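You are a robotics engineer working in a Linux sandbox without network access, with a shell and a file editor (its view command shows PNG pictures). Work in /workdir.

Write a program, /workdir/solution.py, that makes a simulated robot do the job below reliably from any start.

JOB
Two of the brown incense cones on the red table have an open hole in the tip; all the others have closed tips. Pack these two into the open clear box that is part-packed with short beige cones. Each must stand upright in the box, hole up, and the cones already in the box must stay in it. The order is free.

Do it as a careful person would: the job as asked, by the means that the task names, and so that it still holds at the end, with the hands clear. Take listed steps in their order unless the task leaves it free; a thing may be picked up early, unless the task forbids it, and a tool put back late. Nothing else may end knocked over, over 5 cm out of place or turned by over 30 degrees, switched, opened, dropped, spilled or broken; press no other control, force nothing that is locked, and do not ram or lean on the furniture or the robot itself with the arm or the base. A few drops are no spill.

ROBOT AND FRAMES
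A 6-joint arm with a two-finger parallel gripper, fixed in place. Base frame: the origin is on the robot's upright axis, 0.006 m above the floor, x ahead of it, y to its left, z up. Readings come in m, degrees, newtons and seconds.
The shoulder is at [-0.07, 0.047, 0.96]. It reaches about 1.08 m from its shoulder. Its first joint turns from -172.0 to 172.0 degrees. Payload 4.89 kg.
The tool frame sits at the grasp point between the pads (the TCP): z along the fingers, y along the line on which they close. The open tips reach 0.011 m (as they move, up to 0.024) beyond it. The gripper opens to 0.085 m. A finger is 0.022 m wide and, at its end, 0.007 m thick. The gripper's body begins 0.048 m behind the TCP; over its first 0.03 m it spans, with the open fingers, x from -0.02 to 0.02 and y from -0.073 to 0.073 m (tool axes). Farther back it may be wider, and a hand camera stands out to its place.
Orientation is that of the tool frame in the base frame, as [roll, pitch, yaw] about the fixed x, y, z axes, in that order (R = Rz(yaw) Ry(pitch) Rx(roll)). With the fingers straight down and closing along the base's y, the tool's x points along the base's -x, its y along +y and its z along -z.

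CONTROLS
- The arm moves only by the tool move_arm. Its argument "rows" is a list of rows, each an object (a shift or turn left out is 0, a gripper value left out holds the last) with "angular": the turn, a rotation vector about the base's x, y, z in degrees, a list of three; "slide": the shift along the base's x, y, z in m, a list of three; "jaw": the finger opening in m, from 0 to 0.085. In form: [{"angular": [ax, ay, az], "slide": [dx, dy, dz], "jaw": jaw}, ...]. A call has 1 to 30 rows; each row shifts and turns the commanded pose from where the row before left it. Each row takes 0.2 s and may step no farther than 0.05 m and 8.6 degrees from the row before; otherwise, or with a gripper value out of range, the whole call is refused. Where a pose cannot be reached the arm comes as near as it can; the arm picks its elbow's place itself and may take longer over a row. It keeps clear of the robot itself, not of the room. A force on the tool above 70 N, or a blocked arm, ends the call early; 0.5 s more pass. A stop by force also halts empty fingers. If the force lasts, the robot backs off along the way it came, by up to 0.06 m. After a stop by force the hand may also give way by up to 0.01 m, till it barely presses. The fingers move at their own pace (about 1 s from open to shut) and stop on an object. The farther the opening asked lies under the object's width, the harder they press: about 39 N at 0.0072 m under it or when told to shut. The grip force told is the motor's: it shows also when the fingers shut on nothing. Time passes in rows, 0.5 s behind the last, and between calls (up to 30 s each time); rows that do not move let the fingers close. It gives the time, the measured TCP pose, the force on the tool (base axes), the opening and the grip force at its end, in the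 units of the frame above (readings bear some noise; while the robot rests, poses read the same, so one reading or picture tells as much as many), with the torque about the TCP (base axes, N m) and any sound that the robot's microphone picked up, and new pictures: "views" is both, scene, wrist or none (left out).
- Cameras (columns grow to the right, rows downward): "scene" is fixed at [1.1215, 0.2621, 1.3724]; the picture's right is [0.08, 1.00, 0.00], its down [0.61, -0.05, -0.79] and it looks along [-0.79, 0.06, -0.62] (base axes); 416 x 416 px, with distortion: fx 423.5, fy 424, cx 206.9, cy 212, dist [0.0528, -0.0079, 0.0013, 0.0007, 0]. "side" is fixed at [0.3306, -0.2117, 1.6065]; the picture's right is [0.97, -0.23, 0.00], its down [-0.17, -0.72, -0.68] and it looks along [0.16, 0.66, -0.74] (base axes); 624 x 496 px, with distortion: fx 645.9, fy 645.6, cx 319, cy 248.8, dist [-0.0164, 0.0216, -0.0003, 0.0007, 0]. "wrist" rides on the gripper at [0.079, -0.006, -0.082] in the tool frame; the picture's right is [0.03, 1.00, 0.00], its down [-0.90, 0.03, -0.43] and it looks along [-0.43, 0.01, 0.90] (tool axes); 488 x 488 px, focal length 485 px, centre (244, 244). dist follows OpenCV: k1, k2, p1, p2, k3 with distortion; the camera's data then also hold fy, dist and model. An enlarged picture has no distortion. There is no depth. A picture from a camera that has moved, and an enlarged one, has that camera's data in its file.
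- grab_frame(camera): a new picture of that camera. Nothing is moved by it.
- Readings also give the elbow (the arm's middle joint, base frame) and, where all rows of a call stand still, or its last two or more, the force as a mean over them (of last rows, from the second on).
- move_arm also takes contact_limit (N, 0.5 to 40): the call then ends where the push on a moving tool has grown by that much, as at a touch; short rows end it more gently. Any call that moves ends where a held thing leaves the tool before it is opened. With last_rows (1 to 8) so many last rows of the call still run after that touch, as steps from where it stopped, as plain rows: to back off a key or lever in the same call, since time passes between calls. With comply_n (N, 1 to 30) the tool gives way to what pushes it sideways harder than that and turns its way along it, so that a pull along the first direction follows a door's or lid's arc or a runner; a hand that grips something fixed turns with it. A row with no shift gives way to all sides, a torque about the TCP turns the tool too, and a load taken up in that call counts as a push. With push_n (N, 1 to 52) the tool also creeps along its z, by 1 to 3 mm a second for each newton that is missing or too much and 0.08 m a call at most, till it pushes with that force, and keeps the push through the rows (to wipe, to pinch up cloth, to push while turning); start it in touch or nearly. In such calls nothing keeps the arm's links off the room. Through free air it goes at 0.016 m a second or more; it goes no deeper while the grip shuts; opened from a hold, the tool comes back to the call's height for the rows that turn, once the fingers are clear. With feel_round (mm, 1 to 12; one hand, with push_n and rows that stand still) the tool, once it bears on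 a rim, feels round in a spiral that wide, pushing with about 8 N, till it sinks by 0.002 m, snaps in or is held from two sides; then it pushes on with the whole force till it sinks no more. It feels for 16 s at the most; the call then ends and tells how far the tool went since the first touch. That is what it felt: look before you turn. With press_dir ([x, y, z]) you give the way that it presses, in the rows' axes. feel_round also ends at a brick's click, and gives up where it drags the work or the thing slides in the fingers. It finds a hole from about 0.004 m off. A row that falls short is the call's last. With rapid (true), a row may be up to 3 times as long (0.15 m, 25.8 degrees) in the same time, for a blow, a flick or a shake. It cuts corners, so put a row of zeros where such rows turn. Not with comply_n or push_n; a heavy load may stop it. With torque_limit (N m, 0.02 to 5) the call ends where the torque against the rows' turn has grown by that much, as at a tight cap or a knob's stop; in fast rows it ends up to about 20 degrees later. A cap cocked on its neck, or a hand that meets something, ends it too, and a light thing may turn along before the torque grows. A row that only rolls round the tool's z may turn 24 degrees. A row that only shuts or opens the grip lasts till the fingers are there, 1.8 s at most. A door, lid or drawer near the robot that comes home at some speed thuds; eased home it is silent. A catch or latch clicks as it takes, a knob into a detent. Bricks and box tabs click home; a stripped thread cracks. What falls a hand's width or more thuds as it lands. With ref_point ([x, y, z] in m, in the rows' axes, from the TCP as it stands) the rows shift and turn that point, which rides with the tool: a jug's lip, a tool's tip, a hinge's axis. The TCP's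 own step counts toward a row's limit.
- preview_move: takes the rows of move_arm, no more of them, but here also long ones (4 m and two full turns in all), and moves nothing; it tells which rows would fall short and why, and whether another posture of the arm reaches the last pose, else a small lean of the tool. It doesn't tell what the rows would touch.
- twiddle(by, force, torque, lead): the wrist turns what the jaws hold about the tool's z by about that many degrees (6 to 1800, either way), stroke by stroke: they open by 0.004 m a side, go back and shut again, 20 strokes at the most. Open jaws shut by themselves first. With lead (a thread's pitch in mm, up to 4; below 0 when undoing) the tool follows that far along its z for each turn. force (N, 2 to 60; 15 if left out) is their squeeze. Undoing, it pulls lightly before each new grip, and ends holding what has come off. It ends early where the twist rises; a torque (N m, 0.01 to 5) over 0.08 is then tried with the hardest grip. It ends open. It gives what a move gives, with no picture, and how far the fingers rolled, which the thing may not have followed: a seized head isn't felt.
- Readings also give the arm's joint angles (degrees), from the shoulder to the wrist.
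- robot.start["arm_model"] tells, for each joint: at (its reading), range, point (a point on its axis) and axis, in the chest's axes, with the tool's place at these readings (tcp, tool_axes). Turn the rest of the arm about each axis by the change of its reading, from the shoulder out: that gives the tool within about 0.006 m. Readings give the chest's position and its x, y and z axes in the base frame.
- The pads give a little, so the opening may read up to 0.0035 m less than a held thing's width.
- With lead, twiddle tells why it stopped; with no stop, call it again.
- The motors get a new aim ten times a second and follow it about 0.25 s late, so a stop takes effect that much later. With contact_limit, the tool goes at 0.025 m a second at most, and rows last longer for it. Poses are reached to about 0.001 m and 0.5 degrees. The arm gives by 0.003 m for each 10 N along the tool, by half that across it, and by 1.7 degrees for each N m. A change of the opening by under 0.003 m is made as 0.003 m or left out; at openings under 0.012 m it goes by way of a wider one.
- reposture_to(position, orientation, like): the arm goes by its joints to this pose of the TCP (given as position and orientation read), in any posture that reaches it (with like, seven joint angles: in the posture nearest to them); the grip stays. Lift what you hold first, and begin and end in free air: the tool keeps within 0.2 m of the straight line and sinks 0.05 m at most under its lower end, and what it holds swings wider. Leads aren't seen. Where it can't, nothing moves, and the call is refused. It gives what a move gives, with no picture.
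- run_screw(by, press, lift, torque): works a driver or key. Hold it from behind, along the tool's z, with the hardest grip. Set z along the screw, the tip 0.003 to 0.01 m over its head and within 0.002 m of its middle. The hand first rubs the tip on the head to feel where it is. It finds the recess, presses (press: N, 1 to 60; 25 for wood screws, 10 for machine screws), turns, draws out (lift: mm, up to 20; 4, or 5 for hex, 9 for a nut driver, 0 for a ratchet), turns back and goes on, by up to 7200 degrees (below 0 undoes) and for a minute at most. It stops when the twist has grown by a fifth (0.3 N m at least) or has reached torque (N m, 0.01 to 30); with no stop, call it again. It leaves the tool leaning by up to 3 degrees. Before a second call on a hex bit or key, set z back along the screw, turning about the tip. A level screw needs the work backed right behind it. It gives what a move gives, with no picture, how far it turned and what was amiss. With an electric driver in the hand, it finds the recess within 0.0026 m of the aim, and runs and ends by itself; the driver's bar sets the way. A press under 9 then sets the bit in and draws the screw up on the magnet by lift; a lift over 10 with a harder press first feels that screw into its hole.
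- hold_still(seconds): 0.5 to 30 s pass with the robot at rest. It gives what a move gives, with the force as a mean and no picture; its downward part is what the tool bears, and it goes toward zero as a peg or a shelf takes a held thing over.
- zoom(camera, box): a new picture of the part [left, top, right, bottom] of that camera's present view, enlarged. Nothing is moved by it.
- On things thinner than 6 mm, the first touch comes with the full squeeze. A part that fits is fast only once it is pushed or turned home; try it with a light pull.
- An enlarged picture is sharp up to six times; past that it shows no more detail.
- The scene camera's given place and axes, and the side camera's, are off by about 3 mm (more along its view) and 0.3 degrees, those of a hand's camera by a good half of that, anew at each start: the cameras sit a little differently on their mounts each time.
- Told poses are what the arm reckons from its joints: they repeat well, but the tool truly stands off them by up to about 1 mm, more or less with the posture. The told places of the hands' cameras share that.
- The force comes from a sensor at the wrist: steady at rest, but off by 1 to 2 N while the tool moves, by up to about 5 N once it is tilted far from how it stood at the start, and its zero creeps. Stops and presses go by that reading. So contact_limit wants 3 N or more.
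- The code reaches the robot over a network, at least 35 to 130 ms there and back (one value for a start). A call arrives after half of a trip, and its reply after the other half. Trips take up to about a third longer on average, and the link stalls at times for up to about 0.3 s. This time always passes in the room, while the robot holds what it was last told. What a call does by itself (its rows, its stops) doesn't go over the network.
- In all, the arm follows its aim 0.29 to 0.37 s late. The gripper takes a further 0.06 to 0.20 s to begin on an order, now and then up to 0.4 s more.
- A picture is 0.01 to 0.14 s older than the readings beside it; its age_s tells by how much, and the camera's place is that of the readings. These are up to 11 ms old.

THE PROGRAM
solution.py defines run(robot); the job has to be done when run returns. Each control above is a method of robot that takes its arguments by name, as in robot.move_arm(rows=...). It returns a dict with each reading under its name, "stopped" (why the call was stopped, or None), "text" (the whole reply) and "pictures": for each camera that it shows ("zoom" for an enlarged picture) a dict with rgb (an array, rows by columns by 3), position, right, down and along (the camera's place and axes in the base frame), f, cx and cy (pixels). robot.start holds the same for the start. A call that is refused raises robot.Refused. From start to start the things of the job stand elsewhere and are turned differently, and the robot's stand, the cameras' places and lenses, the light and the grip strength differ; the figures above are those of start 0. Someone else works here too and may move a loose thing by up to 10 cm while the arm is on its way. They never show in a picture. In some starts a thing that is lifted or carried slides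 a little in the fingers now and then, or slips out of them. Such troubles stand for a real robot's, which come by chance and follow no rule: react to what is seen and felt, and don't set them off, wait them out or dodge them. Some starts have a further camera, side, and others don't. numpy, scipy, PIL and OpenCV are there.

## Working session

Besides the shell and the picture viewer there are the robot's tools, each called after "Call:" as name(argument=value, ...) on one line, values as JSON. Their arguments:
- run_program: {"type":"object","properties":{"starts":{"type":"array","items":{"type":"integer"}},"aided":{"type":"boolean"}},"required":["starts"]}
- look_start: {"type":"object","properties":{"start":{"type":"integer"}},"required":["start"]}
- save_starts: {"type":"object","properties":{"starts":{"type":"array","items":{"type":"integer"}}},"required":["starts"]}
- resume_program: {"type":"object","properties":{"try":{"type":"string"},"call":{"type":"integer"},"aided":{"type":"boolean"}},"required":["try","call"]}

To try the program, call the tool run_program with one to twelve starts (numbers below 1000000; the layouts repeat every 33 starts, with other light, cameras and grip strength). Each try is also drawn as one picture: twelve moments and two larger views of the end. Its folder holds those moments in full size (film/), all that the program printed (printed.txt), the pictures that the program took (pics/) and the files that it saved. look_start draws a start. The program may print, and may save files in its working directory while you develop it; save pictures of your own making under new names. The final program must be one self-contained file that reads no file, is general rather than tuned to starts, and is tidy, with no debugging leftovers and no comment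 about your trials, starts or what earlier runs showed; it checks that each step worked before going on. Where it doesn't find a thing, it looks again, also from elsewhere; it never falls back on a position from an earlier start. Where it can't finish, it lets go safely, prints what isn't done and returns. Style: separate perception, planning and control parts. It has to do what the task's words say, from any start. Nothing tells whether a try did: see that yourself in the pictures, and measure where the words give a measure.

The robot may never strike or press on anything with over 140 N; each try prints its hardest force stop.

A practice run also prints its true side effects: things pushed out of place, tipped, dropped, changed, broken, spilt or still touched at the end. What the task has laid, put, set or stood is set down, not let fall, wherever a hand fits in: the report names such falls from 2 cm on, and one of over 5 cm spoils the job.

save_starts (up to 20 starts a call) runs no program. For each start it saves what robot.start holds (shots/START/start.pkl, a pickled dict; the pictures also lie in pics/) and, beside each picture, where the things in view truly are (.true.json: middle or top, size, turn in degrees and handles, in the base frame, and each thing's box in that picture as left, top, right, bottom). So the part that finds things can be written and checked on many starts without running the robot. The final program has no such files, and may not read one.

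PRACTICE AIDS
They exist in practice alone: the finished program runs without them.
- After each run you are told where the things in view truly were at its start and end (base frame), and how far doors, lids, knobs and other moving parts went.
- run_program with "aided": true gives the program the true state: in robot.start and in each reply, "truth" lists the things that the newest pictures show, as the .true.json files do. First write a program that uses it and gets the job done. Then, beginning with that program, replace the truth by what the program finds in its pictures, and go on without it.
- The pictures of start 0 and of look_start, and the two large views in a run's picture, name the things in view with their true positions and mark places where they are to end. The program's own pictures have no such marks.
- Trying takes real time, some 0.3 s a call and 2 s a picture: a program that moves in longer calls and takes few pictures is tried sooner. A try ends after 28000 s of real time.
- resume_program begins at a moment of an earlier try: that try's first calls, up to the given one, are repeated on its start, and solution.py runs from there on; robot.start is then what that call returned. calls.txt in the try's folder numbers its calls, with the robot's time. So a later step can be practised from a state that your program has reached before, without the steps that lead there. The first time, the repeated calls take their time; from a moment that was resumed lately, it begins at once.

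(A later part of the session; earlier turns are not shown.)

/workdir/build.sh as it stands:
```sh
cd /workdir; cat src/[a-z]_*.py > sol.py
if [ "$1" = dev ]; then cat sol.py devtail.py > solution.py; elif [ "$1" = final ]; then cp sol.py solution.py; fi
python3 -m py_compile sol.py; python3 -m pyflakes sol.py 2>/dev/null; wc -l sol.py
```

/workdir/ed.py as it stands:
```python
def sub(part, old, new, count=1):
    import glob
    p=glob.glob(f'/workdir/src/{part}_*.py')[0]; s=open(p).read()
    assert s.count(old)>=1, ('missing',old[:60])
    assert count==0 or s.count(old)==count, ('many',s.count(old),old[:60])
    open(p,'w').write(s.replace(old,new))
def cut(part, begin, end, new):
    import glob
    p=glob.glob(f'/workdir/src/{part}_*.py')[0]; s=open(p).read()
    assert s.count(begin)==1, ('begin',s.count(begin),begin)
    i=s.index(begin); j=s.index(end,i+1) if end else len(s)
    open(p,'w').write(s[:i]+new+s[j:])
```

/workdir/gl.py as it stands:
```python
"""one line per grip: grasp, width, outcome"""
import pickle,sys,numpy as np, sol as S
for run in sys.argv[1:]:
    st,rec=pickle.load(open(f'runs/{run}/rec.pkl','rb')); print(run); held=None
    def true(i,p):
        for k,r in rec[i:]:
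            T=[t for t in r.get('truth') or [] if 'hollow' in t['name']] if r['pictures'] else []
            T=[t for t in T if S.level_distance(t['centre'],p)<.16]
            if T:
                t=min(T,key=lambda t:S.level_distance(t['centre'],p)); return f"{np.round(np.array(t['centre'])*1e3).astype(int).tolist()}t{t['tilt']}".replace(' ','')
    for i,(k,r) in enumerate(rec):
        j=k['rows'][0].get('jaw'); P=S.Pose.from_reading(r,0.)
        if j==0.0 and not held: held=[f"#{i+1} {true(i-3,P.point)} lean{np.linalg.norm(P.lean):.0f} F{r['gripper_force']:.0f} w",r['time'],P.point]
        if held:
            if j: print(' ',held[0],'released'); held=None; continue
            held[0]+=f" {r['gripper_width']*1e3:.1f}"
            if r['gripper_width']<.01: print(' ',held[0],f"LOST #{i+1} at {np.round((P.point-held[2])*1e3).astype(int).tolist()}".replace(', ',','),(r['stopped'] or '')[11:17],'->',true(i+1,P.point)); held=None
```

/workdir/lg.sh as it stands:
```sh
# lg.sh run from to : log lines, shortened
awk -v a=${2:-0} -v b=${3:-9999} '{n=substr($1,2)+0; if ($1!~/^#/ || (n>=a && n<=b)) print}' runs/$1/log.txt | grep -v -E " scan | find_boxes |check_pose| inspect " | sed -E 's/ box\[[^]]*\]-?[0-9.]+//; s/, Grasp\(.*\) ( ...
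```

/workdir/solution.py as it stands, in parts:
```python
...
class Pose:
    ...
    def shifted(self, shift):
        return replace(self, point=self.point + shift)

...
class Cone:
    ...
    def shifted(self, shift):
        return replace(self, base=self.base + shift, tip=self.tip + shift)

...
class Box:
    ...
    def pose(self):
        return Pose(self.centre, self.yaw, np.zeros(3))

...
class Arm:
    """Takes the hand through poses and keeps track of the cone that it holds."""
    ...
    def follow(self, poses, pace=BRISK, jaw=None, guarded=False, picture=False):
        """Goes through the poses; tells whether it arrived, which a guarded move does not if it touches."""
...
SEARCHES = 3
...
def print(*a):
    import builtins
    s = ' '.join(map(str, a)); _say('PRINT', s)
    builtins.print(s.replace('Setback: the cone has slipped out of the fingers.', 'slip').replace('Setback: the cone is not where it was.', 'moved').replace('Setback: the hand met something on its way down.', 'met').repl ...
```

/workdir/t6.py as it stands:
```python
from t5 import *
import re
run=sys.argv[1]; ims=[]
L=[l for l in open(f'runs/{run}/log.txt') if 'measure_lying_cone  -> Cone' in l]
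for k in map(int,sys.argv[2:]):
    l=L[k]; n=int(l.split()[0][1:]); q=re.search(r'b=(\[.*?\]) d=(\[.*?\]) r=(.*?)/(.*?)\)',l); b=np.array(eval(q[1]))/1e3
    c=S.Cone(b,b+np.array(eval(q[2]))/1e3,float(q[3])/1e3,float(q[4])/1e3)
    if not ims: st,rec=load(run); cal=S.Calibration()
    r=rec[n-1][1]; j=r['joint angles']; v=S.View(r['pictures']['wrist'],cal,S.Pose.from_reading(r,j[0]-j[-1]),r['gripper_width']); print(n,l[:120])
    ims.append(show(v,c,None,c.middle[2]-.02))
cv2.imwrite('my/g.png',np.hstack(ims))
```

```bash
cd /workdir; python3 gl.py 029_start31 029_start18 | cut -c1-150; sh lg.sh 029_start31 30 110 150 | grep -E "^#" | grep -E "fitting -> \[G|touch|lying_cone ->|confirm_cone -> None|jaw 0.0" | cut -c1-130; python3 t6.py 029_start31 0 1 2 3 >/dev/null
```

```text
029_start31
  #27 [569,744,778]t0 lean40 F29 w 16.8 16.8 16.8 16.8 16.8 16.8 16.8 released
  #45 [306,572,781]t0 lean0 F29 w 14.8 10.8 released
  #61 [355,542,767]t97 lean12 F29 w 47.2 released
  #76 [353,543,767]t97 lean0 F29 w 47.2 released
  #91 [352,544,767]t97 lean12 F27 w 47.2 released
  #104 [352,544,767]t97 lean7 F28 w 25.6 25.6 25.2 25.2 25.2 0.0 LOST #109 at [109,-107,0] row 18 -> [423,414,766]t98
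  #124 [423,414,766]t98 lean52 F29 w 14.4 14.4 14.4 14.4 14.4 14.4 released
  #141 [437,423,781]t0 lean0 F29 w 14.4 14.4 14.4 14.4 14.4 14.4 released
029_start18
  #23 [282,522,772]t0 lean0 F42 w 16.4 16.4 0.0 LOST #25 at [125,-69,69] row 6: -> [305,545,762]t96
  #38 [305,545,762]t96 lean0 F38 w 41.1 17.9 released
  #54 [306,545,762]t96 lean0 F39 w 41.1 40.3 40.0 40.0 40.0 40.0 released
  #73 [381,467,762]t96 lean52 F42 w 18.5 18.5 18.5 18.5 18.5 18.5 18.5 released
  #91 [400,467,772]t0 lean0 F42 w 16.9 16.9 16.9 16.9 16.9 16.9 released
  #108 [250,671,775]t0 lean8 F42 w 14.0 14.0 14.0 14.0 14.0 14.0 released
  #125 [332,512,775]t0 lean0 F42 w 14.3 0.0 LOST #126 at [-1,0,68] row 6: -> [304,543,761]t98
  #141 [304,543,761]t98 lean0 F41 w 47.6 47.6 47.6 47.6 47.6 47.6 released
  #160 [337,514,761]t98 lean47 F42 w 17.9 17.9 17.9 17.9 17.9 17.9 17.9 released
  #178 [334,515,775]t0 lean0 F41 w 14.8 14.8 14.3 14.3 14.3 14.3 14.3 released
#33 t 101.6 [0.6679,0.1829,0.8061] jaw None w 0.0168 28.4 F [0.9,0.6,-1.6] row 10: touch
#40 _fitting -> [Grasp(Pose([307,573,817] h=69 tilt=0/0) o=31) +15] 
#45 t 128.8 [0.3076,0.5743,0.8157] jaw 0.0 w 0.0148 28.9 F [-0.8,-0.7,0.3] []
#54 lying_cone -> Cone(b=[336.6,555.3,771.4] d=[35.3,-25.4,-7.6] r=12.0/6.2) TRUE [355,542,767]t97 [659,171,780]t0
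#54 _fitting -> [Grasp(Pose([352,539,784] h=54 tilt=-12/-0) o=63) +179] 
#59 t 174.9 [0.3512,0.5392,0.7784] jaw None w 0.0628 0.1 F [0.6,-2.0,1.9] row 9: touch
#61 t 178.4 [0.3505,0.539,0.7821] jaw 0.0 w 0.0472 28.9 F [-0.1,-1.5,0.9] []
#69 lying_cone -> Cone(b=[335.1,556.1,770.7] d=[35.4,-25.2,-6.9] r=12.1/6.2) TRUE [353,543,767]t97 [659,171,780]t0
#69 _fitting -> [Grasp(Pose([349,538,782] h=55 tilt=0/0) o=62) +183] 
#74 t 208.9 [0.3465,0.5374,0.7765] jaw None w 0.0624 0.3 F [0.4,-0.9,1.2] row 10: touch
#76 t 212.4 [0.3478,0.5381,0.7802] jaw 0.0 w 0.0472 29.2 F [-0.5,-1.0,-0.3] []
#84 lying_cone -> Cone(b=[334.0,557.0,770.0] d=[35.8,-25.3,-6.3] r=12.2/6.2) TRUE [352,544,767]t97 [659,171,780]t0
#84 _fitting -> [Grasp(Pose([345,535,784] h=55 tilt=-12/0) o=62) +235] 
#89 t 242.9 [0.3437,0.536,0.7782] jaw None w 0.0628 0.0 F [0.7,-1.4,1.5] row 10: touch
#91 t 246.2 [0.3449,0.535,0.7817] jaw 0.0 w 0.0472 27.2 F [0.0,-1.1,1.1] []
#99 lying_cone -> Cone(b=[333.2,557.4,771.1] d=[35.8,-25.0,-7.2] r=12.1/6.2) TRUE [352,544,767]t97 [659,171,780]t0
#99 _fitting -> [Grasp(Pose([329,557,790] h=121 tilt=-3/-6) o=51) +487] 
#104 t 279.1 [0.329,0.5572,0.7897] jaw 0.0 w 0.0256 28.4 F [0.6,-0.4,1.3] []
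```

View /workdir/my/g.png

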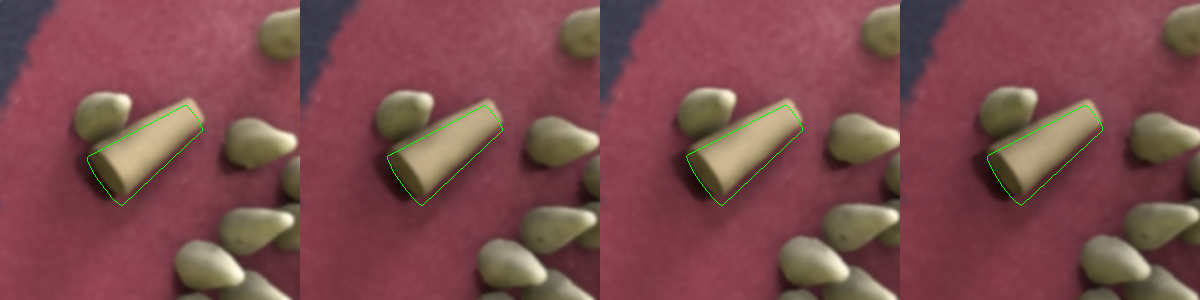

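```bash
cd /workdir && python3 -c "
from ed import *
sub('d','self.opening > max(width, 2 * cone.base_radius) + 0.003','self.opening > max(width + 0.006, 2 * cone.base_radius + 0.003)')" && cat > h_drop.py <<'EOF'

ATTEMPTS=9; SEARCHES=1
_sd=Arm.set_down; _H={'n':0}
def _drop(self,pose,doubt):
    rng=np.random.default_rng(int(abs(sum(self.robot.start['joint angles']))*1000)+int(self.robot.start['pictures']['wrist']['rgb'].sum()))
    if doubt<.01:
        _H['n']+=1
        if _H['n']==rng.integers(1,3):
            off=np.r_[rng.normal(0,.008,2),-rng.uniform(0,.015)]; print('DROP',_H['n'],np.round(off*1e3))
            self.follow([self.pose.shifted(off)]); self.follow([],jaw=self.opening+.008)
    _sd(self,pose,doubt)
Arm.set_down=_drop
EOF
sh build.sh dev; cat h_drop.py >> solution.py
```

```text
1937 sol.py
```

Call:
run_program(starts=[2,4,12,27,28,24], aided=true)

```text
start 2: the program ran to its end; ended at 149 s after 52 calls; force stops 0; side effects: none; picture: runs/030_start2/film.png
truly, at the start (base frame, m): dark hollow-tipped incense cone middle [0.595, 0.695, 0.78], turned 39.0 degrees; open box top [0.67, 0.182, 0.762], turned -51.0 degrees; dark hollow-tipped incense cone middle [0.377, 0.489, 0.783], turned 118.0 degrees; mottled tan incense cone middle [0.539, 0.365, 0.776], turned -51.0 degrees; mottled tan incense cone middle [0.531, 0.386, 0.776], turned -51.0 degrees; mottled tan incense cone middle [0.571, 0.341, 0.781], turned -51.0 degrees; mottled tan incense cone middle [0.56, 0.362, 0.776], turned -51.0 degrees; mottled tan incense cone middle [0.539, 0.407, 0.781], turned -51.0 degrees; mottled tan incense cone middle [0.554, 0.39, 0.776], turned -51.0 degrees; mottled tan incense cone middle [0.583, 0.361, 0.781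], turned -51.0 degrees; mottled tan incense cone middle [0.525, 0.426, 0.776], turned -51.0 degrees; mottled tan incense cone middle [0.573, 0.38, 0.776], turned -51.0 degrees; mottled tan incense cone middle [0.596, 0.342, 0.778], turned -51.0 degrees; mottled tan incense cone middle [0.561, 0.411, 0.776], turned -51.0 degrees; mottled tan incense cone middle [0.61, 0.323, 0.778], turned -51.0 degrees; mottled tan incense cone middle [0.548, 0.429, 0.776], turned -51.0 degrees
truly, at the end (base frame, m): dark hollow-tipped incense cone middle [0.67, 0.143, 0.782], turned 161.0 degrees; open box top [0.67, 0.182, 0.762], turned -51.0 degrees; dark hollow-tipped incense cone middle [0.651, 0.166, 0.785], turned 64.0 degrees; short incense cone middle [0.662, 0.214, 0.783], turned -50.0 degrees; short incense cone middle [0.674, 0.198, 0.776], turned -51.0 degrees; short incense cone middle [0.688, 0.181, 0.778], turned -51.0 degrees; short incense cone middle [0.663, 0.23, 0.779], turned -50.0 degrees; short incense cone middle [0.677, 0.213, 0.778], turned -51.0 degrees; part-packed cone box middle [0.67, 0.182, 0.782], turned -51.0 degrees; short incense cone middle [0.644, 0.216, 0.776], turned -51.0 degrees; short incense cone middle [0.657, 0.198, 0.776], turned -50.0 degrees; short incense cone middle [0.701, 0.166, 0.778], turned -51.0 degrees; short incense cone middle [0.691, 0.198, 0.776], turned -51.0 degrees; short incense cone middle [0.671, 0.182, 0.777], turned -51.0 degrees; short incense cone middle [0.638, 0.185, 0.778], turned -52.0 degrees; short incense cone middle [0.627, 0.202, 0.776], turned -52.0 degrees
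DROP 2 [ -4.  -1. -15.] slip DONE

start 4: the program ran to its end; ended at 275 s after 107 calls; force stops 0; side effects: cone dark was dropped, not set down; picture: runs/030_start4/film.png
truly, at the start (base frame, m): dark hollow-tipped incense cone middle [0.303, 0.705, 0.781], turned -96.0 degrees; open box top [0.663, 0.306, 0.763], turned -47.0 degrees; dark hollow-tipped incense cone middle [0.441, 0.563, 0.784], turned 26.0 degrees; mottled tan incense cone middle [0.466, 0.482, 0.777], turned -73.0 degrees; short incense cone middle [0.62, 0.323, 0.777], turned -47.0 degrees; mottled tan incense cone middle [0.546, 0.46, 0.782], turned -46.0 degrees; mottled tan incense cone middle [0.512, 0.481, 0.777], turned -46.0 degrees; short incense cone middle [0.632, 0.306, 0.779], turned -47.0 degrees; mottled tan incense cone middle [0.534, 0.479, 0.777], turned -46.0 degrees; short incense cone middle [0.635, 0.338, 0.777], turned -47.0 degrees; mottled tan incense cone middle [0.587, 0.445, 0.779], turned -46.0 degrees; short incense cone middle [0.653, 0.338, 0.784], turned -47.0 degrees; mottled tan incense cone middle [0.571, 0.463, 0.779], turned -46.0 degrees; mottled tan incense cone middle [0.484, 0.516, 0.782], turned -20.0 degrees; mottled tan incense cone middle [0.557, 0.481, 0.782], turned -46.0 degrees; short incense cone middle [0.649, 0.322, 0.776], turned -46.0 degrees
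truly, at the end (base frame, m): dark hollow-tipped incense cone middle [0.666, 0.27, 0.783], turned 4.0 degrees; open box top [0.663, 0.306, 0.763], turned -47.0 degrees; dark hollow-tipped incense cone middle [0.648, 0.289, 0.786], turned -136.0 degrees; short incense cone middle [0.632, 0.306, 0.779], turned -47.0 degrees; part-packed cone box middle [0.663, 0.306, 0.783], turned -47.0 degrees; short incense cone middle [0.653, 0.338, 0.783], turned -46.0 degrees; short incense cone middle [0.681, 0.307, 0.779], turned -47.0 degrees; short incense cone middle [0.62, 0.323, 0.777], turned -47.0 degrees; short incense cone middle [0.666, 0.322, 0.777], turned -47.0 degrees; short incense cone middle [0.695, 0.292, 0.779], turned -48.0 degrees; short incense cone middle [0.679, 0.29, 0.78], turned -48.0 degrees; short incense cone middle [0.665, 0.306, 0.778], turned -47.0 degrees; short incense cone middle [0.649, 0.321, 0.776], turned -46.0 degrees; short incense cone middle [0.693, 0.274, 0.779], turned -47.0 degrees; short incense cone middle [0.635, 0.338, 0.777], turned -47.0 degrees; short incense cone middle [0.669, 0.338, 0.779], turned -47.0 degrees
DROP 1 [ 9. 10. -5.] slip moved Setback: a cone is not seen standing where it was put. DONE

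start 12: the program ran to its end; ended at 155 s after 55 calls; force stops 0; side effects: cone dark was dropped, not set down; picture: runs/030_start12/film.png
truly, at the start (base frame, m): dark hollow-tipped incense cone middle [0.283, 0.625, 0.785], turned -71.0 degrees; open box top [0.665, 0.221, 0.767], turned -35.0 degrees; dark hollow-tipped incense cone middle [0.425, 0.48, 0.788], turned 26.0 degrees; short incense cone middle [0.634, 0.215, 0.784], turned -35.0 degrees; short incense cone middle [0.701, 0.197, 0.784], turned -35.0 degrees; short incense cone middle [0.684, 0.209, 0.784], turned -36.0 degrees; part-packed cone box middle [0.665, 0.221, 0.787], turned -35.0 degrees; short incense cone middle [0.699, 0.214, 0.784], turned -35.0 degrees; short incense cone middle [0.619, 0.229, 0.781], turned -35.0 degrees; short incense cone middle [0.666, 0.222, 0.782], turned -35.0 degrees; short incense cone middle [0.682, 0.226, 0.784], turned -35.0 degrees; short incense cone middle [0.801, 0.13, 0.773], turned -175.0 degrees; short incense cone middle [0.79, 0.148, 0.773], turned -173.0 degrees; short incense cone middle [0.648, 0.234, 0.781], turned -34.0 degrees; short incense cone middle [0.665, 0.238, 0.781], turned -35.0 degrees; short incense cone middle [0.714, 0.215, 0.784], turned -35.0 degrees
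truly, at the end (base frame, m): dark hollow-tipped incense cone middle [0.651, 0.2, 0.787], turned 54.0 degrees; open box top [0.665, 0.221, 0.767], turned -35.0 degrees; dark hollow-tipped incense cone middle [0.674, 0.185, 0.79], turned 33.0 degrees; short incense cone middle [0.648, 0.25, 0.788], turned -34.0 degrees; short incense cone middle [0.665, 0.238, 0.781], turned -35.0 degrees; short incense cone middle [0.682, 0.226, 0.784], turned -35.0 degrees; short incense cone middle [0.664, 0.253, 0.783], turned -35.0 degrees; short incense cone middle [0.645, 0.265, 0.784], turned -35.0 degrees; short incense cone middle [0.681, 0.242, 0.781], turned -35.0 degrees; short incense cone middle [0.699, 0.214, 0.784], turned -35.0 degrees; part-packed cone box middle [0.665, 0.221, 0.787], turned -35.0 degrees; short incense cone middle [0.631, 0.247, 0.782], turned -35.0 degrees; short incense cone middle [0.648, 0.234, 0.781], turned -34.0 degrees; short incense cone middle [0.666, 0.222, 0.782], turned -35.0 degrees; short incense cone middle [0.698, 0.23, 0.781], turned -35.0 degrees; short incense cone middle [0.684, 0.209, 0.784], turned -36.0 degrees
DROP 1 [-12.   9.  -5.] slip DONE

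start 27: the program ran to its end; ended at 164 s after 62 calls; force stops 0; side effects: none; picture: runs/030_start27/film.png
truly, at the start (base frame, m): dark hollow-tipped incense cone middle [0.342, 0.524, 0.777], turned 56.0 degrees; open box top [0.641, 0.33, 0.759], turned -50.0 degrees; dark hollow-tipped incense cone middle [0.529, 0.744, 0.78], turned -101.0 degrees; pale slim incense cone middle [0.324, 0.667, 0.778], turned -45.0 degrees; pale slim incense cone middle [0.339, 0.59, 0.776], turned -13.0 degrees; pale slim incense cone middle [0.344, 0.647, 0.775], turned -45.0 degrees; pale slim incense cone middle [0.346, 0.67, 0.775], turned -45.0 degrees; pale slim incense cone middle [0.343, 0.692, 0.775], turned -45.0 degrees; clear box lid middle [0.328, 0.8, 0.81], turned -44.0 degrees; clear box lid middle [0.329, 0.8, 0.806], turned -44.0 degrees; pale slim incense cone middle [0.363, 0.657, 0.775], turned -45.0 degrees; pale slim incense cone middle [0.368, 0.636, 0.776], turned -45.0 degrees; clear box lid middle [0.329, 0.8, 0.802], turned -44.0 degrees; clear box lid middle [0.328, 0.8, 0.798], turned -43.0 degrees; pale slim incense cone middle [0.364, 0.683, 0.775], turned -45.0 degrees; clear box lid middle [0.329, 0.8, 0.794], turned -44.0 degrees
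truly, at the end (base frame, m): dark hollow-tipped incense cone middle [0.644, 0.289, 0.779], turned 50.0 degrees; open box top [0.641, 0.33, 0.759], turned -50.0 degrees; dark hollow-tipped incense cone middle [0.624, 0.316, 0.782], turned 65.0 degrees; short incense cone middle [0.609, 0.334, 0.776], turned -48.0 degrees; short incense cone middle [0.598, 0.35, 0.774], turned -49.0 degrees; short incense cone middle [0.632, 0.362, 0.78], turned -49.0 degrees; part-packed cone box middle [0.641, 0.33, 0.78], turned -50.0 degrees; short incense cone middle [0.615, 0.364, 0.774], turned -50.0 degrees; short incense cone middle [0.645, 0.346, 0.774], turned -50.0 degrees; short incense cone middle [0.628, 0.346, 0.773], turned -49.0 degrees; short incense cone middle [0.659, 0.33, 0.776], turned -50.0 degrees; short incense cone middle [0.643, 0.33, 0.775], turned -50.0 degrees; short incense cone middle [0.656, 0.313, 0.777], turned -50.0 degrees; short incense cone middle [0.672, 0.314, 0.776], turned -50.0 degrees; short incense cone middle [0.633, 0.377, 0.776], turned -49.0 degrees; short incense cone middle [0.648, 0.361, 0.776], turned -50.0 degrees
moved DROP 2 [-5.  2. -8.] slip DONE

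start 28: the program ran to its end; ended at 188 s after 64 calls; force stops 0; side effects: none; picture: runs/030_start28/film.png
truly, at the start (base frame, m): dark hollow-tipped incense cone middle [0.351, 0.543, 0.77], turned -74.0 degrees; open box top [0.659, 0.234, 0.752], turned -63.0 degrees; dark hollow-tipped incense cone middle [0.505, 0.749, 0.773], turned -24.0 degrees; pale slim incense cone middle [0.34, 0.611, 0.768], turned -88.0 degrees; pale slim incense cone middle [0.439, 0.559, 0.769], turned -49.0 degrees; pale slim incense cone middle [0.389, 0.612, 0.768], turned -49.0 degrees; pale slim incense cone middle [0.413, 0.599, 0.769], turned -49.0 degrees; pale slim incense cone middle [0.467, 0.546, 0.77], turned -38.0 degrees; mottled tan incense cone middle [0.497, 0.483, 0.766], turned -49.0 degrees; pale slim incense cone middle [0.434, 0.596, 0.769], turned -49.0 degrees; pale slim incense cone middle [0.409, 0.62, 0.768], turned -49.0 degrees; mottled tan incense cone middle [0.512, 0.465, 0.772], turned -49.0 degrees; mottled tan incense cone middle [0.504, 0.444, 0.766], turned -49.0 degrees; pale slim incense cone middle [0.361, 0.642, 0.771], turned -35.0 degrees; pale slim incense cone middle [0.459, 0.592, 0.772], turned -49.0 degrees; pale slim incense cone middle [0.43, 0.617, 0.768], turned -49.0 degrees
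truly, at the end (base frame, m): dark hollow-tipped incense cone middle [0.658, 0.188, 0.772], turned -98.0 degrees; open box top [0.659, 0.234, 0.752], turned -63.0 degrees; dark hollow-tipped incense cone middle [0.641, 0.213, 0.775], turned 108.0 degrees; short incense cone middle [0.629, 0.242, 0.769], turned -63.0 degrees; short incense cone middle [0.658, 0.267, 0.773], turned -61.0 degrees; short incense cone middle [0.622, 0.262, 0.767], turned -63.0 degrees; part-packed cone box middle [0.659, 0.234, 0.773], turned -63.0 degrees; short incense cone middle [0.667, 0.249, 0.767], turned -63.0 degrees; short incense cone middle [0.641, 0.273, 0.767], turned -63.0 degrees; short incense cone middle [0.65, 0.253, 0.766], turned -61.0 degrees; short incense cone middle [0.677, 0.23, 0.769], turned -63.0 degrees; short incense cone middle [0.661, 0.234, 0.768], turned -62.0 degrees; short incense cone middle [0.67, 0.214, 0.77], turned -63.0 degrees; short incense cone middle [0.686, 0.212, 0.769], turned -62.0 degrees; short incense cone middle [0.661, 0.282, 0.769], turned -62.0 degrees; short incense cone middle [0.673, 0.263, 0.769], turned -63.0 degrees
DROP 1 [ 3. -3. -1.] slip moved DONE

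start 24: the program ran to its end; ended at 154 s after 53 calls; force stops 0; side effects: none; picture: runs/030_start24/film.png
truly, at the start (base frame, m): dark hollow-tipped incense cone middle [0.458, 0.496, 0.776], turned -44.0 degrees; open box top [0.694, 0.265, 0.758], turned -56.0 degrees; dark hollow-tipped incense cone middle [0.36, 0.671, 0.779], turned -23.0 degrees; pale slim incense cone middle [0.439, 0.58, 0.775], turned -52.0 degrees; pale slim incense cone middle [0.413, 0.623, 0.774], turned -48.0 degrees; pale slim incense cone middle [0.395, 0.644, 0.777], turned -48.0 degrees; pale slim incense cone middle [0.437, 0.611, 0.775], turned -48.0 degrees; pale slim incense cone middle [0.465, 0.587, 0.775], turned -48.0 degrees; mottled tan incense cone middle [0.529, 0.395, 0.772], turned -92.0 degrees; pale slim incense cone middle [0.492, 0.562, 0.776], turned -25.0 degrees; mottled tan incense cone middle [0.524, 0.496, 0.772], turned -48.0 degrees; pale slim incense cone middle [0.433, 0.632, 0.774], turned -48.0 degrees; mottled tan incense cone middle [0.541, 0.437, 0.772], turned -48.0 degrees; pale slim incense cone middle [0.417, 0.646, 0.774], turned -48.0 degrees; mottled tan incense cone middle [0.539, 0.479, 0.778], turned -48.0 degrees; pale slim incense cone middle [0.454, 0.629, 0.774], turned -48.0 degrees
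truly, at the end (base frame, m): dark hollow-tipped incense cone middle [0.693, 0.225, 0.778], turned -56.0 degrees; open box top [0.694, 0.265, 0.758], turned -56.0 degrees; dark hollow-tipped incense cone middle [0.672, 0.251, 0.781], turned -162.0 degrees; short incense cone middle [0.663, 0.272, 0.775], turned -56.0 degrees; short incense cone middle [0.654, 0.29, 0.773], turned -57.0 degrees; short incense cone middle [0.689, 0.299, 0.779], turned -55.0 degrees; part-packed cone box middle [0.694, 0.265, 0.779], turned -56.0 degrees; short incense cone middle [0.672, 0.302, 0.773], turned -56.0 degrees; short incense cone middle [0.683, 0.283, 0.772], turned -55.0 degrees; short incense cone middle [0.7, 0.282, 0.773], turned -56.0 degrees; short incense cone middle [0.712, 0.264, 0.775], turned -56.0 degrees; short incense cone middle [0.696, 0.266, 0.774], turned -56.0 degrees; short incense cone middle [0.707, 0.247, 0.776], turned -57.0 degrees; short incense cone middle [0.724, 0.247, 0.775], turned -56.0 degrees; short incense cone middle [0.691, 0.314, 0.775], turned -56.0 degrees; short incense cone middle [0.704, 0.296, 0.775], turned -56.0 degrees
DROP 2 [ -8.   5. -13.] slip DONE
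```

```bash
cd /workdir && ls && wc -l src/*.py && cat src/e_job.py
```

```text
__pycache__
aided1.py
aided2.py
build.sh
common.py
data.py
devtail.py
e1.py
ed.py
exp1.py
exp2.py
exp3.py
gl.py
grid.py
grips.py
h_drop.py
lg.sh
mkly.py
mkres.py
mont.py
my
pics
replay.py
runs
shots
sol.py
solution.py
src
start0
summ.py
t.py
t2.py
t3.py
t4.py
t5.py
t6.py
t7.py
  319 src/a_geometry.py
  617 src/b_perception.py
  486 src/c_planning.py
  140 src/d_control.py
  375 src/e_job.py
 1937 total
# --------------------------------------------------------------------------
# The job
# --------------------------------------------------------------------------

CONES_WANTED = 2
ATTEMPTS = 60
SEARCHES = 3
GRASP_TRIES = 10
STRONG_LEAD = 0.55
# How far the hand may seem to overlap anything, and tall things on top of that; more is allowed only where needed.
BOLDNESS = ((0.001, 0.0), (0.002, 0.0), (0.002, 0.006), (0.003, 0.011), (0.006, 0.008), (0.012, 0.002))


class Job:
    """Finds the box and the hollow cones, and packs the cones one by one, checking each step."""

    def __init__(self, robot):
        self.arm = Arm(robot)
        self.calibration = Calibration()
        self.room = Room([View(picture, Calibration()) for name, picture in robot.start["pictures"].items()
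                          if name != "wrist"])
        self.planner = Planner(robot.start, self.room)
        self.box, self.last_box, self.box_views = None, None, []
        self.box_leads, self.cone_leads = [], []       # (thing, merit) from single pictures
        self.known, self.packed = [], []               # measured cones on the table and in the box
        self.focus, self.visited = self.room.hub, []   # where the search goes on, and where it has been
        self.stuck, self.cone_views = [], {}
        self.last_seen, self.pinch_depth = None, 0.0   # of the cone that is being handled
        self.mishaps, self.strewn = [], []             # where cones got lost, and what lay about before that

    def run(self):
        setback = None
        for _ in range(ATTEMPTS):
            try:
                if setback:
                    self.recover(setback)
                setback = None
                self.advance()
            except Setback as trouble:
                print(f"Setback: {trouble}.")
                setback = trouble
            if self.finished and not setback:
                return
        raise Unfinished("too many attempts went wrong")

    @property
    def finished(self):
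        return len(self.packed) >= CONES_WANTED

    def advance(self):
        if self.box is None:
            self.find_box()
        if not self.arm.load():
            self.find_cones()
            if not self.finished:
                self.fetch_cone()
        if self.arm.load() and self.arm.load().lying:
            self.put_aside(standing=False)
        elif self.arm.load():
            self.pack()

    # Looking

    def travel(self, pose, picture=False):
        arm, planner = self.arm, self.planner
        obstacles = planner.table_obstacles(self.box)
        if arm.load():
            arm.follow(planner.carrying_route(obstacles, arm.pose, pose, arm.opening, arm.load()), CARRYING, picture=picture)
        else:
            arm.follow(planner.route(obstacles, arm.pose, pose, arm.opening), picture=picture)

    def view(self, of_load=False):
        """The picture that came with the last move; unless it is `of_load`, a held cone is masked out."""
        arm = self.arm
        masked = None if of_load else arm.load(arm.measured)
        return View(arm.reading["pictures"]["wrist"], self.calibration, arm.measured, arm.opening, masked)

    def look(self, target, eye, heading=None):
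        pose = self.planner.look(target, eye, self.arm.pose.heading if heading is None else heading)
        if self.arm.load() or self.arm.opening > FULL_OPENING - 0.003:
            self.travel(pose, picture=True)
        else:
            self.travel(pose)
            self.arm.follow([], jaw=FULL_OPENING, picture=True)
        view = self.view()
        if len(self.room.views) < 4:
            self.calibration.balance([earlier.rgb for earlier in self.room.views + [view]])
        self.room.add(view)
        return view

    def look_round(self, target, spread=0.065):
        """Views of a place from four sides."""
        ground = at_height(target, self.room.height)
        sides = self.room.facing + np.array([180.0, 270.0, 0.0, 90.0])
        return [self.look(ground + 0.02 * UP, ground + LOOK_HEIGHT * UP + spread * side) for side in direction(sides)]

    def scan(self, spot):
        """Looks at a patch of the table and notes what may be the box or a hollow cone."""
        self.visited.append(spot)
        self.focus = spot
        ground = at_height(spot, self.room.height)
        view = self.look(ground, ground + SURVEY_HEIGHT * UP - 0.06 * direction(bearing(spot)))
        if self.box is None:
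            self.box_leads += find_boxes(view, self.room.height + RIM_HEIGHT)
        self.cone_leads += find_hollow_cones(view, self.room.height)
        for cone, merit in self.lying_in(view) if self.mishaps else []:
            rolled = min(level_distance(cone.middle, place) for place in self.mishaps)
            if self.room.on_table(cone.middle) and rolled < (0.4 if self.room.was_bare(cone) else 0.13):
                self.cone_leads.append((cone, merit * np.exp(-rolled / 0.35)))

    def lying_in(self, view):
        return find_lying_cones([view], self.room.height + CONE_BASE_RADIUS)

    def scan_further(self):
        """Scans the next patch; tells whether one was left."""
        spot = self.planner.survey_spot(self.focus, self.visited)
        if spot is not None:
            self.scan(spot)
        return spot is not None

    def search_afresh(self, focus):
        self.room.well_seen[:] = False
        self.focus, self.visited = focus, []

    # The box

    def find_box(self):
        for _ in range(SEARCHES):
            while self.box_leads or self.scan_further():
                if self.box_leads:
                    lead = max(self.box_leads, key=lambda item: item[1])[0]
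                    self.box_leads = [item for item in self.box_leads if level_distance(item[0].centre, lead.centre) > 0.03]
                    if self.study_box(lead):
                        return
            self.search_afresh(self.focus)
        raise Unfinished("the open box was not found")

    def study_box(self, lead):
        """Measures the box from all round, which also settles the table's height and the camera's mount."""
        ground = at_height(lead.centre, self.room.height)
        ahead = self.planner.body.ahead(ground)
        views = [self.look(lead.centre, ground + LOOK_HEIGHT * UP - 0.04 * direction(ahead), ahead)]
        closer = [box for box, _ in find_boxes(views[0], lead.centre[2]) if level_distance(box.centre, ground) < 0.11]
        if not closer:
            return False
        box, mount = closer[0], self.calibration.mount
        above = at_height(box.centre, self.room.height + LOOK_HEIGHT)
        for swing, back in ((-100.0, 0.13), (-100.0, -0.04), (0.0, -0.05), (100.0, -0.04), (100.0, 0.13), (20.0, 0.14)):
            views.append(self.look(box.centre, above - back * direction(ahead + swing), ahead + swing))
        box, support = fit_box(views, box, calibrate=True)
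        if np.median(support) < 0.4 or abs(box.scale - 1.0) > 0.12:
            self.calibration.mount = mount
            return False
        self.room.rebuild(box.table_height)
        self.take_stock(box, views)
        return True

    def review_box(self):
        """Looks into the box anew."""
        views = self.look_round(self.box.centre, 0.045)
        box, support = fit_box(views, self.box)
        if np.median(support) < 0.4:
            self.lose_box()
        self.take_stock(box, views)

    def take_stock(self, box, views):
        """Keeps as packed only those cones that these views show standing in the box, hole up."""
        if self.last_box:
            box = replace(box, yaw=self.last_box.yaw + wrap(2 * (box.yaw - self.last_box.yaw)) / 2)
        expected = [cone.carried(self.last_box.pose, box.pose) for cone in self.packed]
        seen = [measure_standing_cone(views, cone.shifted((box.floor_height - cone.base[2]) * UP)) for cone in expected]
        self.packed = [cone for cone in seen if cone and cone.slant < ASKEW]
        self.box = self.last_box = box
        self.box_views, self.box_leads = views, []
        if len(self.packed) < len(expected):
            self.last_seen = box.centre
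            raise Setback("a cone is not seen standing where it was put")

    def lose_box(self):
        self.search_afresh(self.box.centre)
        self.box, self.box_leads = None, [(self.box, 1.0)]
        raise Setback("the box is not where it was")

    # The cones

    def is_new(self, cone):
        lay_there = any(level_distance(cone.base, old.base) + level_distance(cone.tip, old.tip) < 0.016 for old in self.strewn)
        others = self.known + self.packed + self.stuck
        return not lay_there and all(level_distance(cone.middle, other.middle) > 0.014 for other in others)

    def find_cones(self):
        """Searches until all cones that are still to be packed are measured, or at least one is."""
        for _ in range(SEARCHES):
            while (missing := CONES_WANTED - len(self.packed + self.known + self.stuck)) > 0:
                self.cone_leads = [item for item in self.cone_leads if self.is_new(item[0])]
                lead, merit = max(self.cone_leads, key=lambda item: item[1], default=(None, 0.0))
                if merit < STRONG_LEAD and self.scan_further():
                    continue
                if lead is None:
                    self.search_afresh(self.focus)
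                    break
                self.inspect(lead)
            if self.known or self.finished:
                return
            if missing <= 0:
                raise Unfinished("there is no room to grasp what is left")
        raise Unfinished("no further hollow cone was found")

    def inspect(self, lead):
        """Looks closely at a lead and, if it is a hollow cone, measures it and its surroundings."""
        self.cone_leads = [item for item in self.cone_leads
                           if level_distance(item[0].middle, lead.middle) > 0.016 or item[0].lying != lead.lying]
        views = self.look_round(lead.middle)
        cone = measure_lead(views, lead, self.room.height)
        if cone and self.is_new(cone):
            if self.box.beyond_floor(cone.base) < 0.0 and cone.slant < ASKEW:
                self.packed.append(cone)
            else:
                self.known.append(cone)
                self.cone_views[cone] = views

    def fetch_cone(self):
        """Ends with a hollow cone upright in the hand, or with a fallen one a step nearer to that."""
        cone = min(self.known, key=lambda candidate: (not candidate.lying, candidate.length))
        views = self.cone_views.pop(cone)
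        self.known.remove(cone)
        self.last_seen = cone.middle
        failures = sum(level_distance(pose.point, cone.middle) < 0.05 for pose in self.planner.shunned)
        for rung, (overlap, leeway) in enumerate(BOLDNESS if failures < GRASP_TRIES else ()):
            if rung == 1:
                views = views + self.look_round(cone.middle, 0.2)
            grasp, standing = self.choose_grasp(cone, views, overlap, leeway)
            if grasp:
                self.pick(cone, grasp)
                if cone.lying:
                    self.put_aside(standing)
                return
        self.stuck.append(cone)

    def choose_grasp(self, cone, views, overlap, leeway):
        """The best grasp, and whether the cone can be stood up with it; else it can only be laid down handier."""
        planner = self.planner
        obstacles = planner.obstacles_near(cone.middle, 0.22, views, self.box, without=cone, leeway=leeway)
        if not cone.lying:
            return next(iter(planner.upright_grasps(cone, obstacles, overlap)), None), True
        table = planner.table_obstacles(self.box)
        for standing, grasps in ((True, planner.raising_grasps), (False, planner.fetching_grasps)):
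            for grasp in grasps(cone, obstacles, min(overlap, 0.002) if standing else overlap)[:12]:
                if planner.rest(table, grasp.pose, centred(cone, grasp.pose), grasp.opening, standing):
                    return grasp, standing
        return None, False

    def pick(self, cone, grasp):
        """Goes down round the cone, seeing on the way that it is still there, grips it and lifts it."""
        arm, pose = self.arm, grasp.pose
        self.planner.shunned.append(pose)
        arm.follow([], jaw=grasp.opening)
        self.travel(pose.shifted(grasp.way_out), picture=True)
        for rest_of_way in (0.35, 0.0):
            seen = self.confirm(cone)
            pose, cone = pose.shifted(at_height(seen.middle - cone.middle, 0.0)), seen
            arm.descend(pose.shifted(rest_of_way * grasp.way_out), picture=True)
        self.confirm(cone)
        width = pinch(cone, pose)[1]
        if tip_height(pose, width) < self.room.height + SKIMMING + 0.0005:
            arm.skim(width)
        self.pinch_depth = arm.grip(cone)
        self.planner.shunned.pop()
        self.room.vacate(cone)
        arm.withdraw()

    def confirm(self, cone):
        seen = confirm_cone(self.view(), cone)
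        if seen is None:
            raise Setback("the cone is not where it was")
        return seen

    def put_aside(self, standing=True):
        """Sets the held cone down on bare cloth, to be taken up again in a better way."""
        arm = self.arm
        self.examine_load(self.choose_rest(standing).shifted(LIFT * UP))
        pose = self.choose_rest(standing)
        self.travel(pose.shifted(LIFT * UP))
        arm.set_down(pose, 0.015)
        self.cone_leads.append((arm.load(), 2.0))
        self.last_seen = self.focus = arm.load().middle
        arm.release(0.014)
        arm.withdraw()

    def choose_rest(self, standing):
        arm, planner = self.arm, self.planner
        pose = planner.rest(planner.table_obstacles(self.box), arm.pose, arm.load(), arm.opening + 0.014, standing)
        if pose is None:
            raise Setback("there is no bare place for the cone")
        return pose

    def pack(self):
        """Sees how the cone sits in the fingers and where the box is, stands the cone in it and checks the result."""
        arm = self.arm
        content = self.planner.obstacles_near(self.box.centre, 0.12, self.box_views, self.box, packed=self.packed)
        if pose := self.choose_slot(content):
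            self.examine_load(pose.shifted(LIFT * UP))
            pose = self.choose_slot(content)
        if pose is None:
            self.put_aside()
            return
        self.travel(pose.shifted(LIFT * UP), picture=True)
        box, support = fit_box([self.view()], self.box)
        shift = box.centre - self.box.centre
        if support[0] < 0.2 or np.linalg.norm(shift) > 0.004 or abs(box.yaw - self.box.yaw) > 3.0:
            self.lose_box()
        arm.set_down(pose.shifted(0.5 * shift), 0.007)
        self.packed.append(arm.load())
        self.last_seen = None
        arm.release()
        arm.withdraw()
        self.review_box()

    def choose_slot(self, content):
        """The pose that stands the held cone in the box; None if the hand leans too much to fit in."""
        arm, follower = self.arm, None
        if len(self.packed) + 1 < CONES_WANTED:
            follower = Cone(np.zeros(3), (self.known[0].length if self.known else CONE_LENGTH) * UP)
        pose, room = self.planner.slot(self.box, content, arm.pose, arm.load(), arm.opening + RELEASE / 2, follower)
        if room < 0.0 and np.linalg.norm(pose.lean) > 7.0:
            return None
        if room < -0.004:
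            raise Setback("the free place in the box is too tight")
        return pose

    def examine_load(self, near):
        arm = self.arm
        obstacles = self.planner.table_obstacles(self.box)
        self.travel(self.planner.check_pose(obstacles, near, arm.opening, arm.load(near)), picture=True)
        held = arm.load(arm.measured)
        arm.note_load(measure_held_cone(self.view(of_load=True), held, self.pinch_depth))

    # Mishaps

    def recover(self, setback):
        """Gets the hand clear and, if it is empty, looks where the cone was last."""
        if isinstance(setback, Dropped):
            self.last_seen = self.arm.pose.point
        self.arm.back_out()
        if not self.arm.load() and self.last_seen is not None:
            if not self.mishaps:
                self.strewn = [cone for view in self.room.views for cone, _ in self.lying_in(view)
                               if not self.room.was_bare(cone)]
            spot, self.last_seen = self.last_seen, None
            self.mishaps.append(spot)
            self.known = [cone for cone in self.known if level_distance(cone.middle, spot) > 0.12]
            self.cone_leads = []
            self.search_afresh(spot)
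            self.scan(spot)

    def give_up(self):
        """Leaves nothing in the hand, and the hand clear."""
        for _ in range(SEARCHES):
            try:
                self.arm.back_out()
                if self.arm.load():
                    self.put_aside(not self.arm.load().lying)
                return
            except Setback as trouble:
                print(f"Setback: {trouble}.")


def run(robot):
    job = Job(robot)
    try:
        job.run()
        print("Both hollow cones stand in the box, hole up.")
    except (Unfinished, Setback) as reason:
        job.give_up()
        print(f"Not done: {len(job.packed)} of {CONES_WANTED} hollow cones are packed; {reason}.")
```

```bash
cd /workdir && cat src/d_control.py
```

```text
# --------------------------------------------------------------------------
# Control
# --------------------------------------------------------------------------

# Paces, in metres for each row.
BRISK, CARRYING, GENTLE, CAREFUL, CREEPING = 0.045, 0.03, 0.012, 0.005, 0.001
LEAST_WIDTH = 0.010            # shut fingers that stand closer than this hold no cone
PAD_GIVE = 0.0009              # how much less than a held cone's width the opening reads
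RELEASE = 0.0035               # frees a cone without shoving its neighbours
TOUCH = 4.5                    # newtons


class Arm:
    """Takes the hand through poses and keeps track of the cone that it holds."""

    def __init__(self, robot):
        self.robot, self.reading = robot, robot.start
        joints = robot.start["joint angles"]
        self.pose = Pose.from_reading(robot.start, joints[0] - joints[-1])     # as last ordered
        self._shut = False
        self._held = self._held_width = self._hover = None

    @property
    def opening(self):
        return float(self.reading["gripper_width"])

    @property
    def measured(self):
        return Pose.from_reading(self.reading, self.pose.heading)

    def load(self, pose=None):
        """The held cone with the hand at a pose, by default the ordered one; None if the hand is empty."""
        return self._held and self._held[0].carried(self._held[1], pose or self.pose)

    def note_load(self, cone):
        self._held, self._held_width = (cone, self.measured), self.opening

    def follow(self, poses, pace=BRISK, jaw=None, guarded=False, picture=False):
        """Goes through the poses; tells whether it arrived, which a guarded move does not if it touches."""
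        rows, last = [], self.pose
        for target in poses:
            start, count = last, int(np.ceil(last.effort(target) / pace - 1e-6))
            for step in range(count):
                pose = start.toward(target, (step + 1) / count)
                swing = Rotation.from_matrix(pose.axes @ last.axes.T).as_rotvec(degrees=True)
                rows.append(({"slide": (pose.point - last.point).tolist(), "angular": swing.tolist()}, pose))
                last = pose
        closing = 0 if jaw is None else 2 + int(np.ceil(abs(jaw - self.opening) / 0.016))
        rows += [({}, last) for _ in range(max(int(picture or not rows), closing - len(rows)))]
        if jaw is not None:
            rows[0][0]["jaw"], self._shut = float(np.clip(jaw, 0.0, FULL_OPENING)), jaw == 0.0
        options = {"contact_limit": TOUCH} if guarded else {}
        while rows:
            batch, rows = rows[:30], rows[30:]
            if picture and not rows:
                options["views"] = "wrist"
            if not self._send(batch, options):
                if guarded:
                    return False
                raise Stopped("the arm was stopped on its way")
        return True

    def _send(self, batch, options):
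        try:
            self.reading = self.robot.move_arm(rows=[row for row, _ in batch], **options)
        except self.robot.Refused as refusal:
            raise Setback(f"a move was refused: {refusal}") from refusal
        self.pose = batch[-1][1]
        fell_short = "out of reach" in self.reading["text"]
        if self.reading["stopped"] or fell_short:
            joints = self.reading["joint angles"]
            self.pose = Pose.from_reading(self.reading, joints[0] - joints[-1])
        if self._held and not self._gripping():
            self._held = None
            raise Dropped("the cone has slipped out of the fingers")
        if fell_short:
            raise Setback("a pose was out of reach")
        return not self.reading["stopped"]

    def _gripping(self):
        return self.opening > LEAST_WIDTH and self.reading["gripper_force"] > 5.0

    def grip(self, cone):
        """Shuts the fingers on a cone; returns how far below its tip they hold it, as their opening tells."""
        depth, width = pinch(cone, self.measured)
        held = centred(cone, self.measured)
        self._insist([], jaw=0.0)
        if not self._gripping() or self.opening > max(width + 0.006, 2 * cone.base_radius + 0.003):
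            raise Setback("the fingers did not close on the cone")
        slide = 0.0 if endwise(cone, self.pose) else depth - cone.depth_at((self.opening + PAD_GIVE) / 2)
        slide -= np.clip(slide, -0.003, 0.003)
        self.note_load(held.shifted(-slide * held.axis))
        return depth - slide

    def skim(self, width):
        """Lowers the open fingers by touch, so that they will just clear the cloth once closed to a width."""
        start = self.pose
        if self.follow([start.shifted(-0.012 * UP)], CREEPING, guarded=True):
            raise Setback("the fingers did not feel the table")
        growth = (tip_reach(width) - tip_reach(self.opening)) * -start.axes[2, 2]
        self.follow([replace(start, point=at_height(start.point, self.pose.point[2] + growth + 0.0003))])

    def descend(self, pose, picture=False):
        """Goes in among the things, feeling its way, and remembers the way back."""
        self._hover = self._hover or self.pose
        if not self.follow([pose], CAREFUL, guarded=True, picture=picture):
            raise Setback("the hand met something on its way down")

    def set_down(self, pose, doubt):
        """Lowers the held cone straight to a pose until it bears; fails if that is not within `doubt` of its height."""
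        self.descend(pose.shifted(doubt * UP))
        if abs(self.opening - self._held_width) > 0.0007:
            raise Setback("the cone has slid in the fingers")
        if self.follow([pose.shifted(-doubt * UP)], CREEPING, guarded=True):
            raise Setback("the cone found nothing to stand on")

    def release(self, by=RELEASE):
        self._held = None
        self._insist([], jaw=self.opening + by)

    def withdraw(self):
        """Goes back out the way that it came."""
        if self._hover:
            self._insist([self._hover], pace=GENTLE)
            self._hover = None

    def back_out(self):
        """Withdraws after a mishap, first freeing whatever fingers that hold no cone may pinch."""
        if self._hover and not self._held and self._shut:
            self.release(2 * RELEASE)
        self.withdraw()

    def _insist(self, poses, **manner):
        """Makes a move that must be completed even if a thing coming free of the fingers stops it once."""
        try:
            self.follow(poses, **manner)
        except Stopped:
            self.follow(poses, **manner)
```

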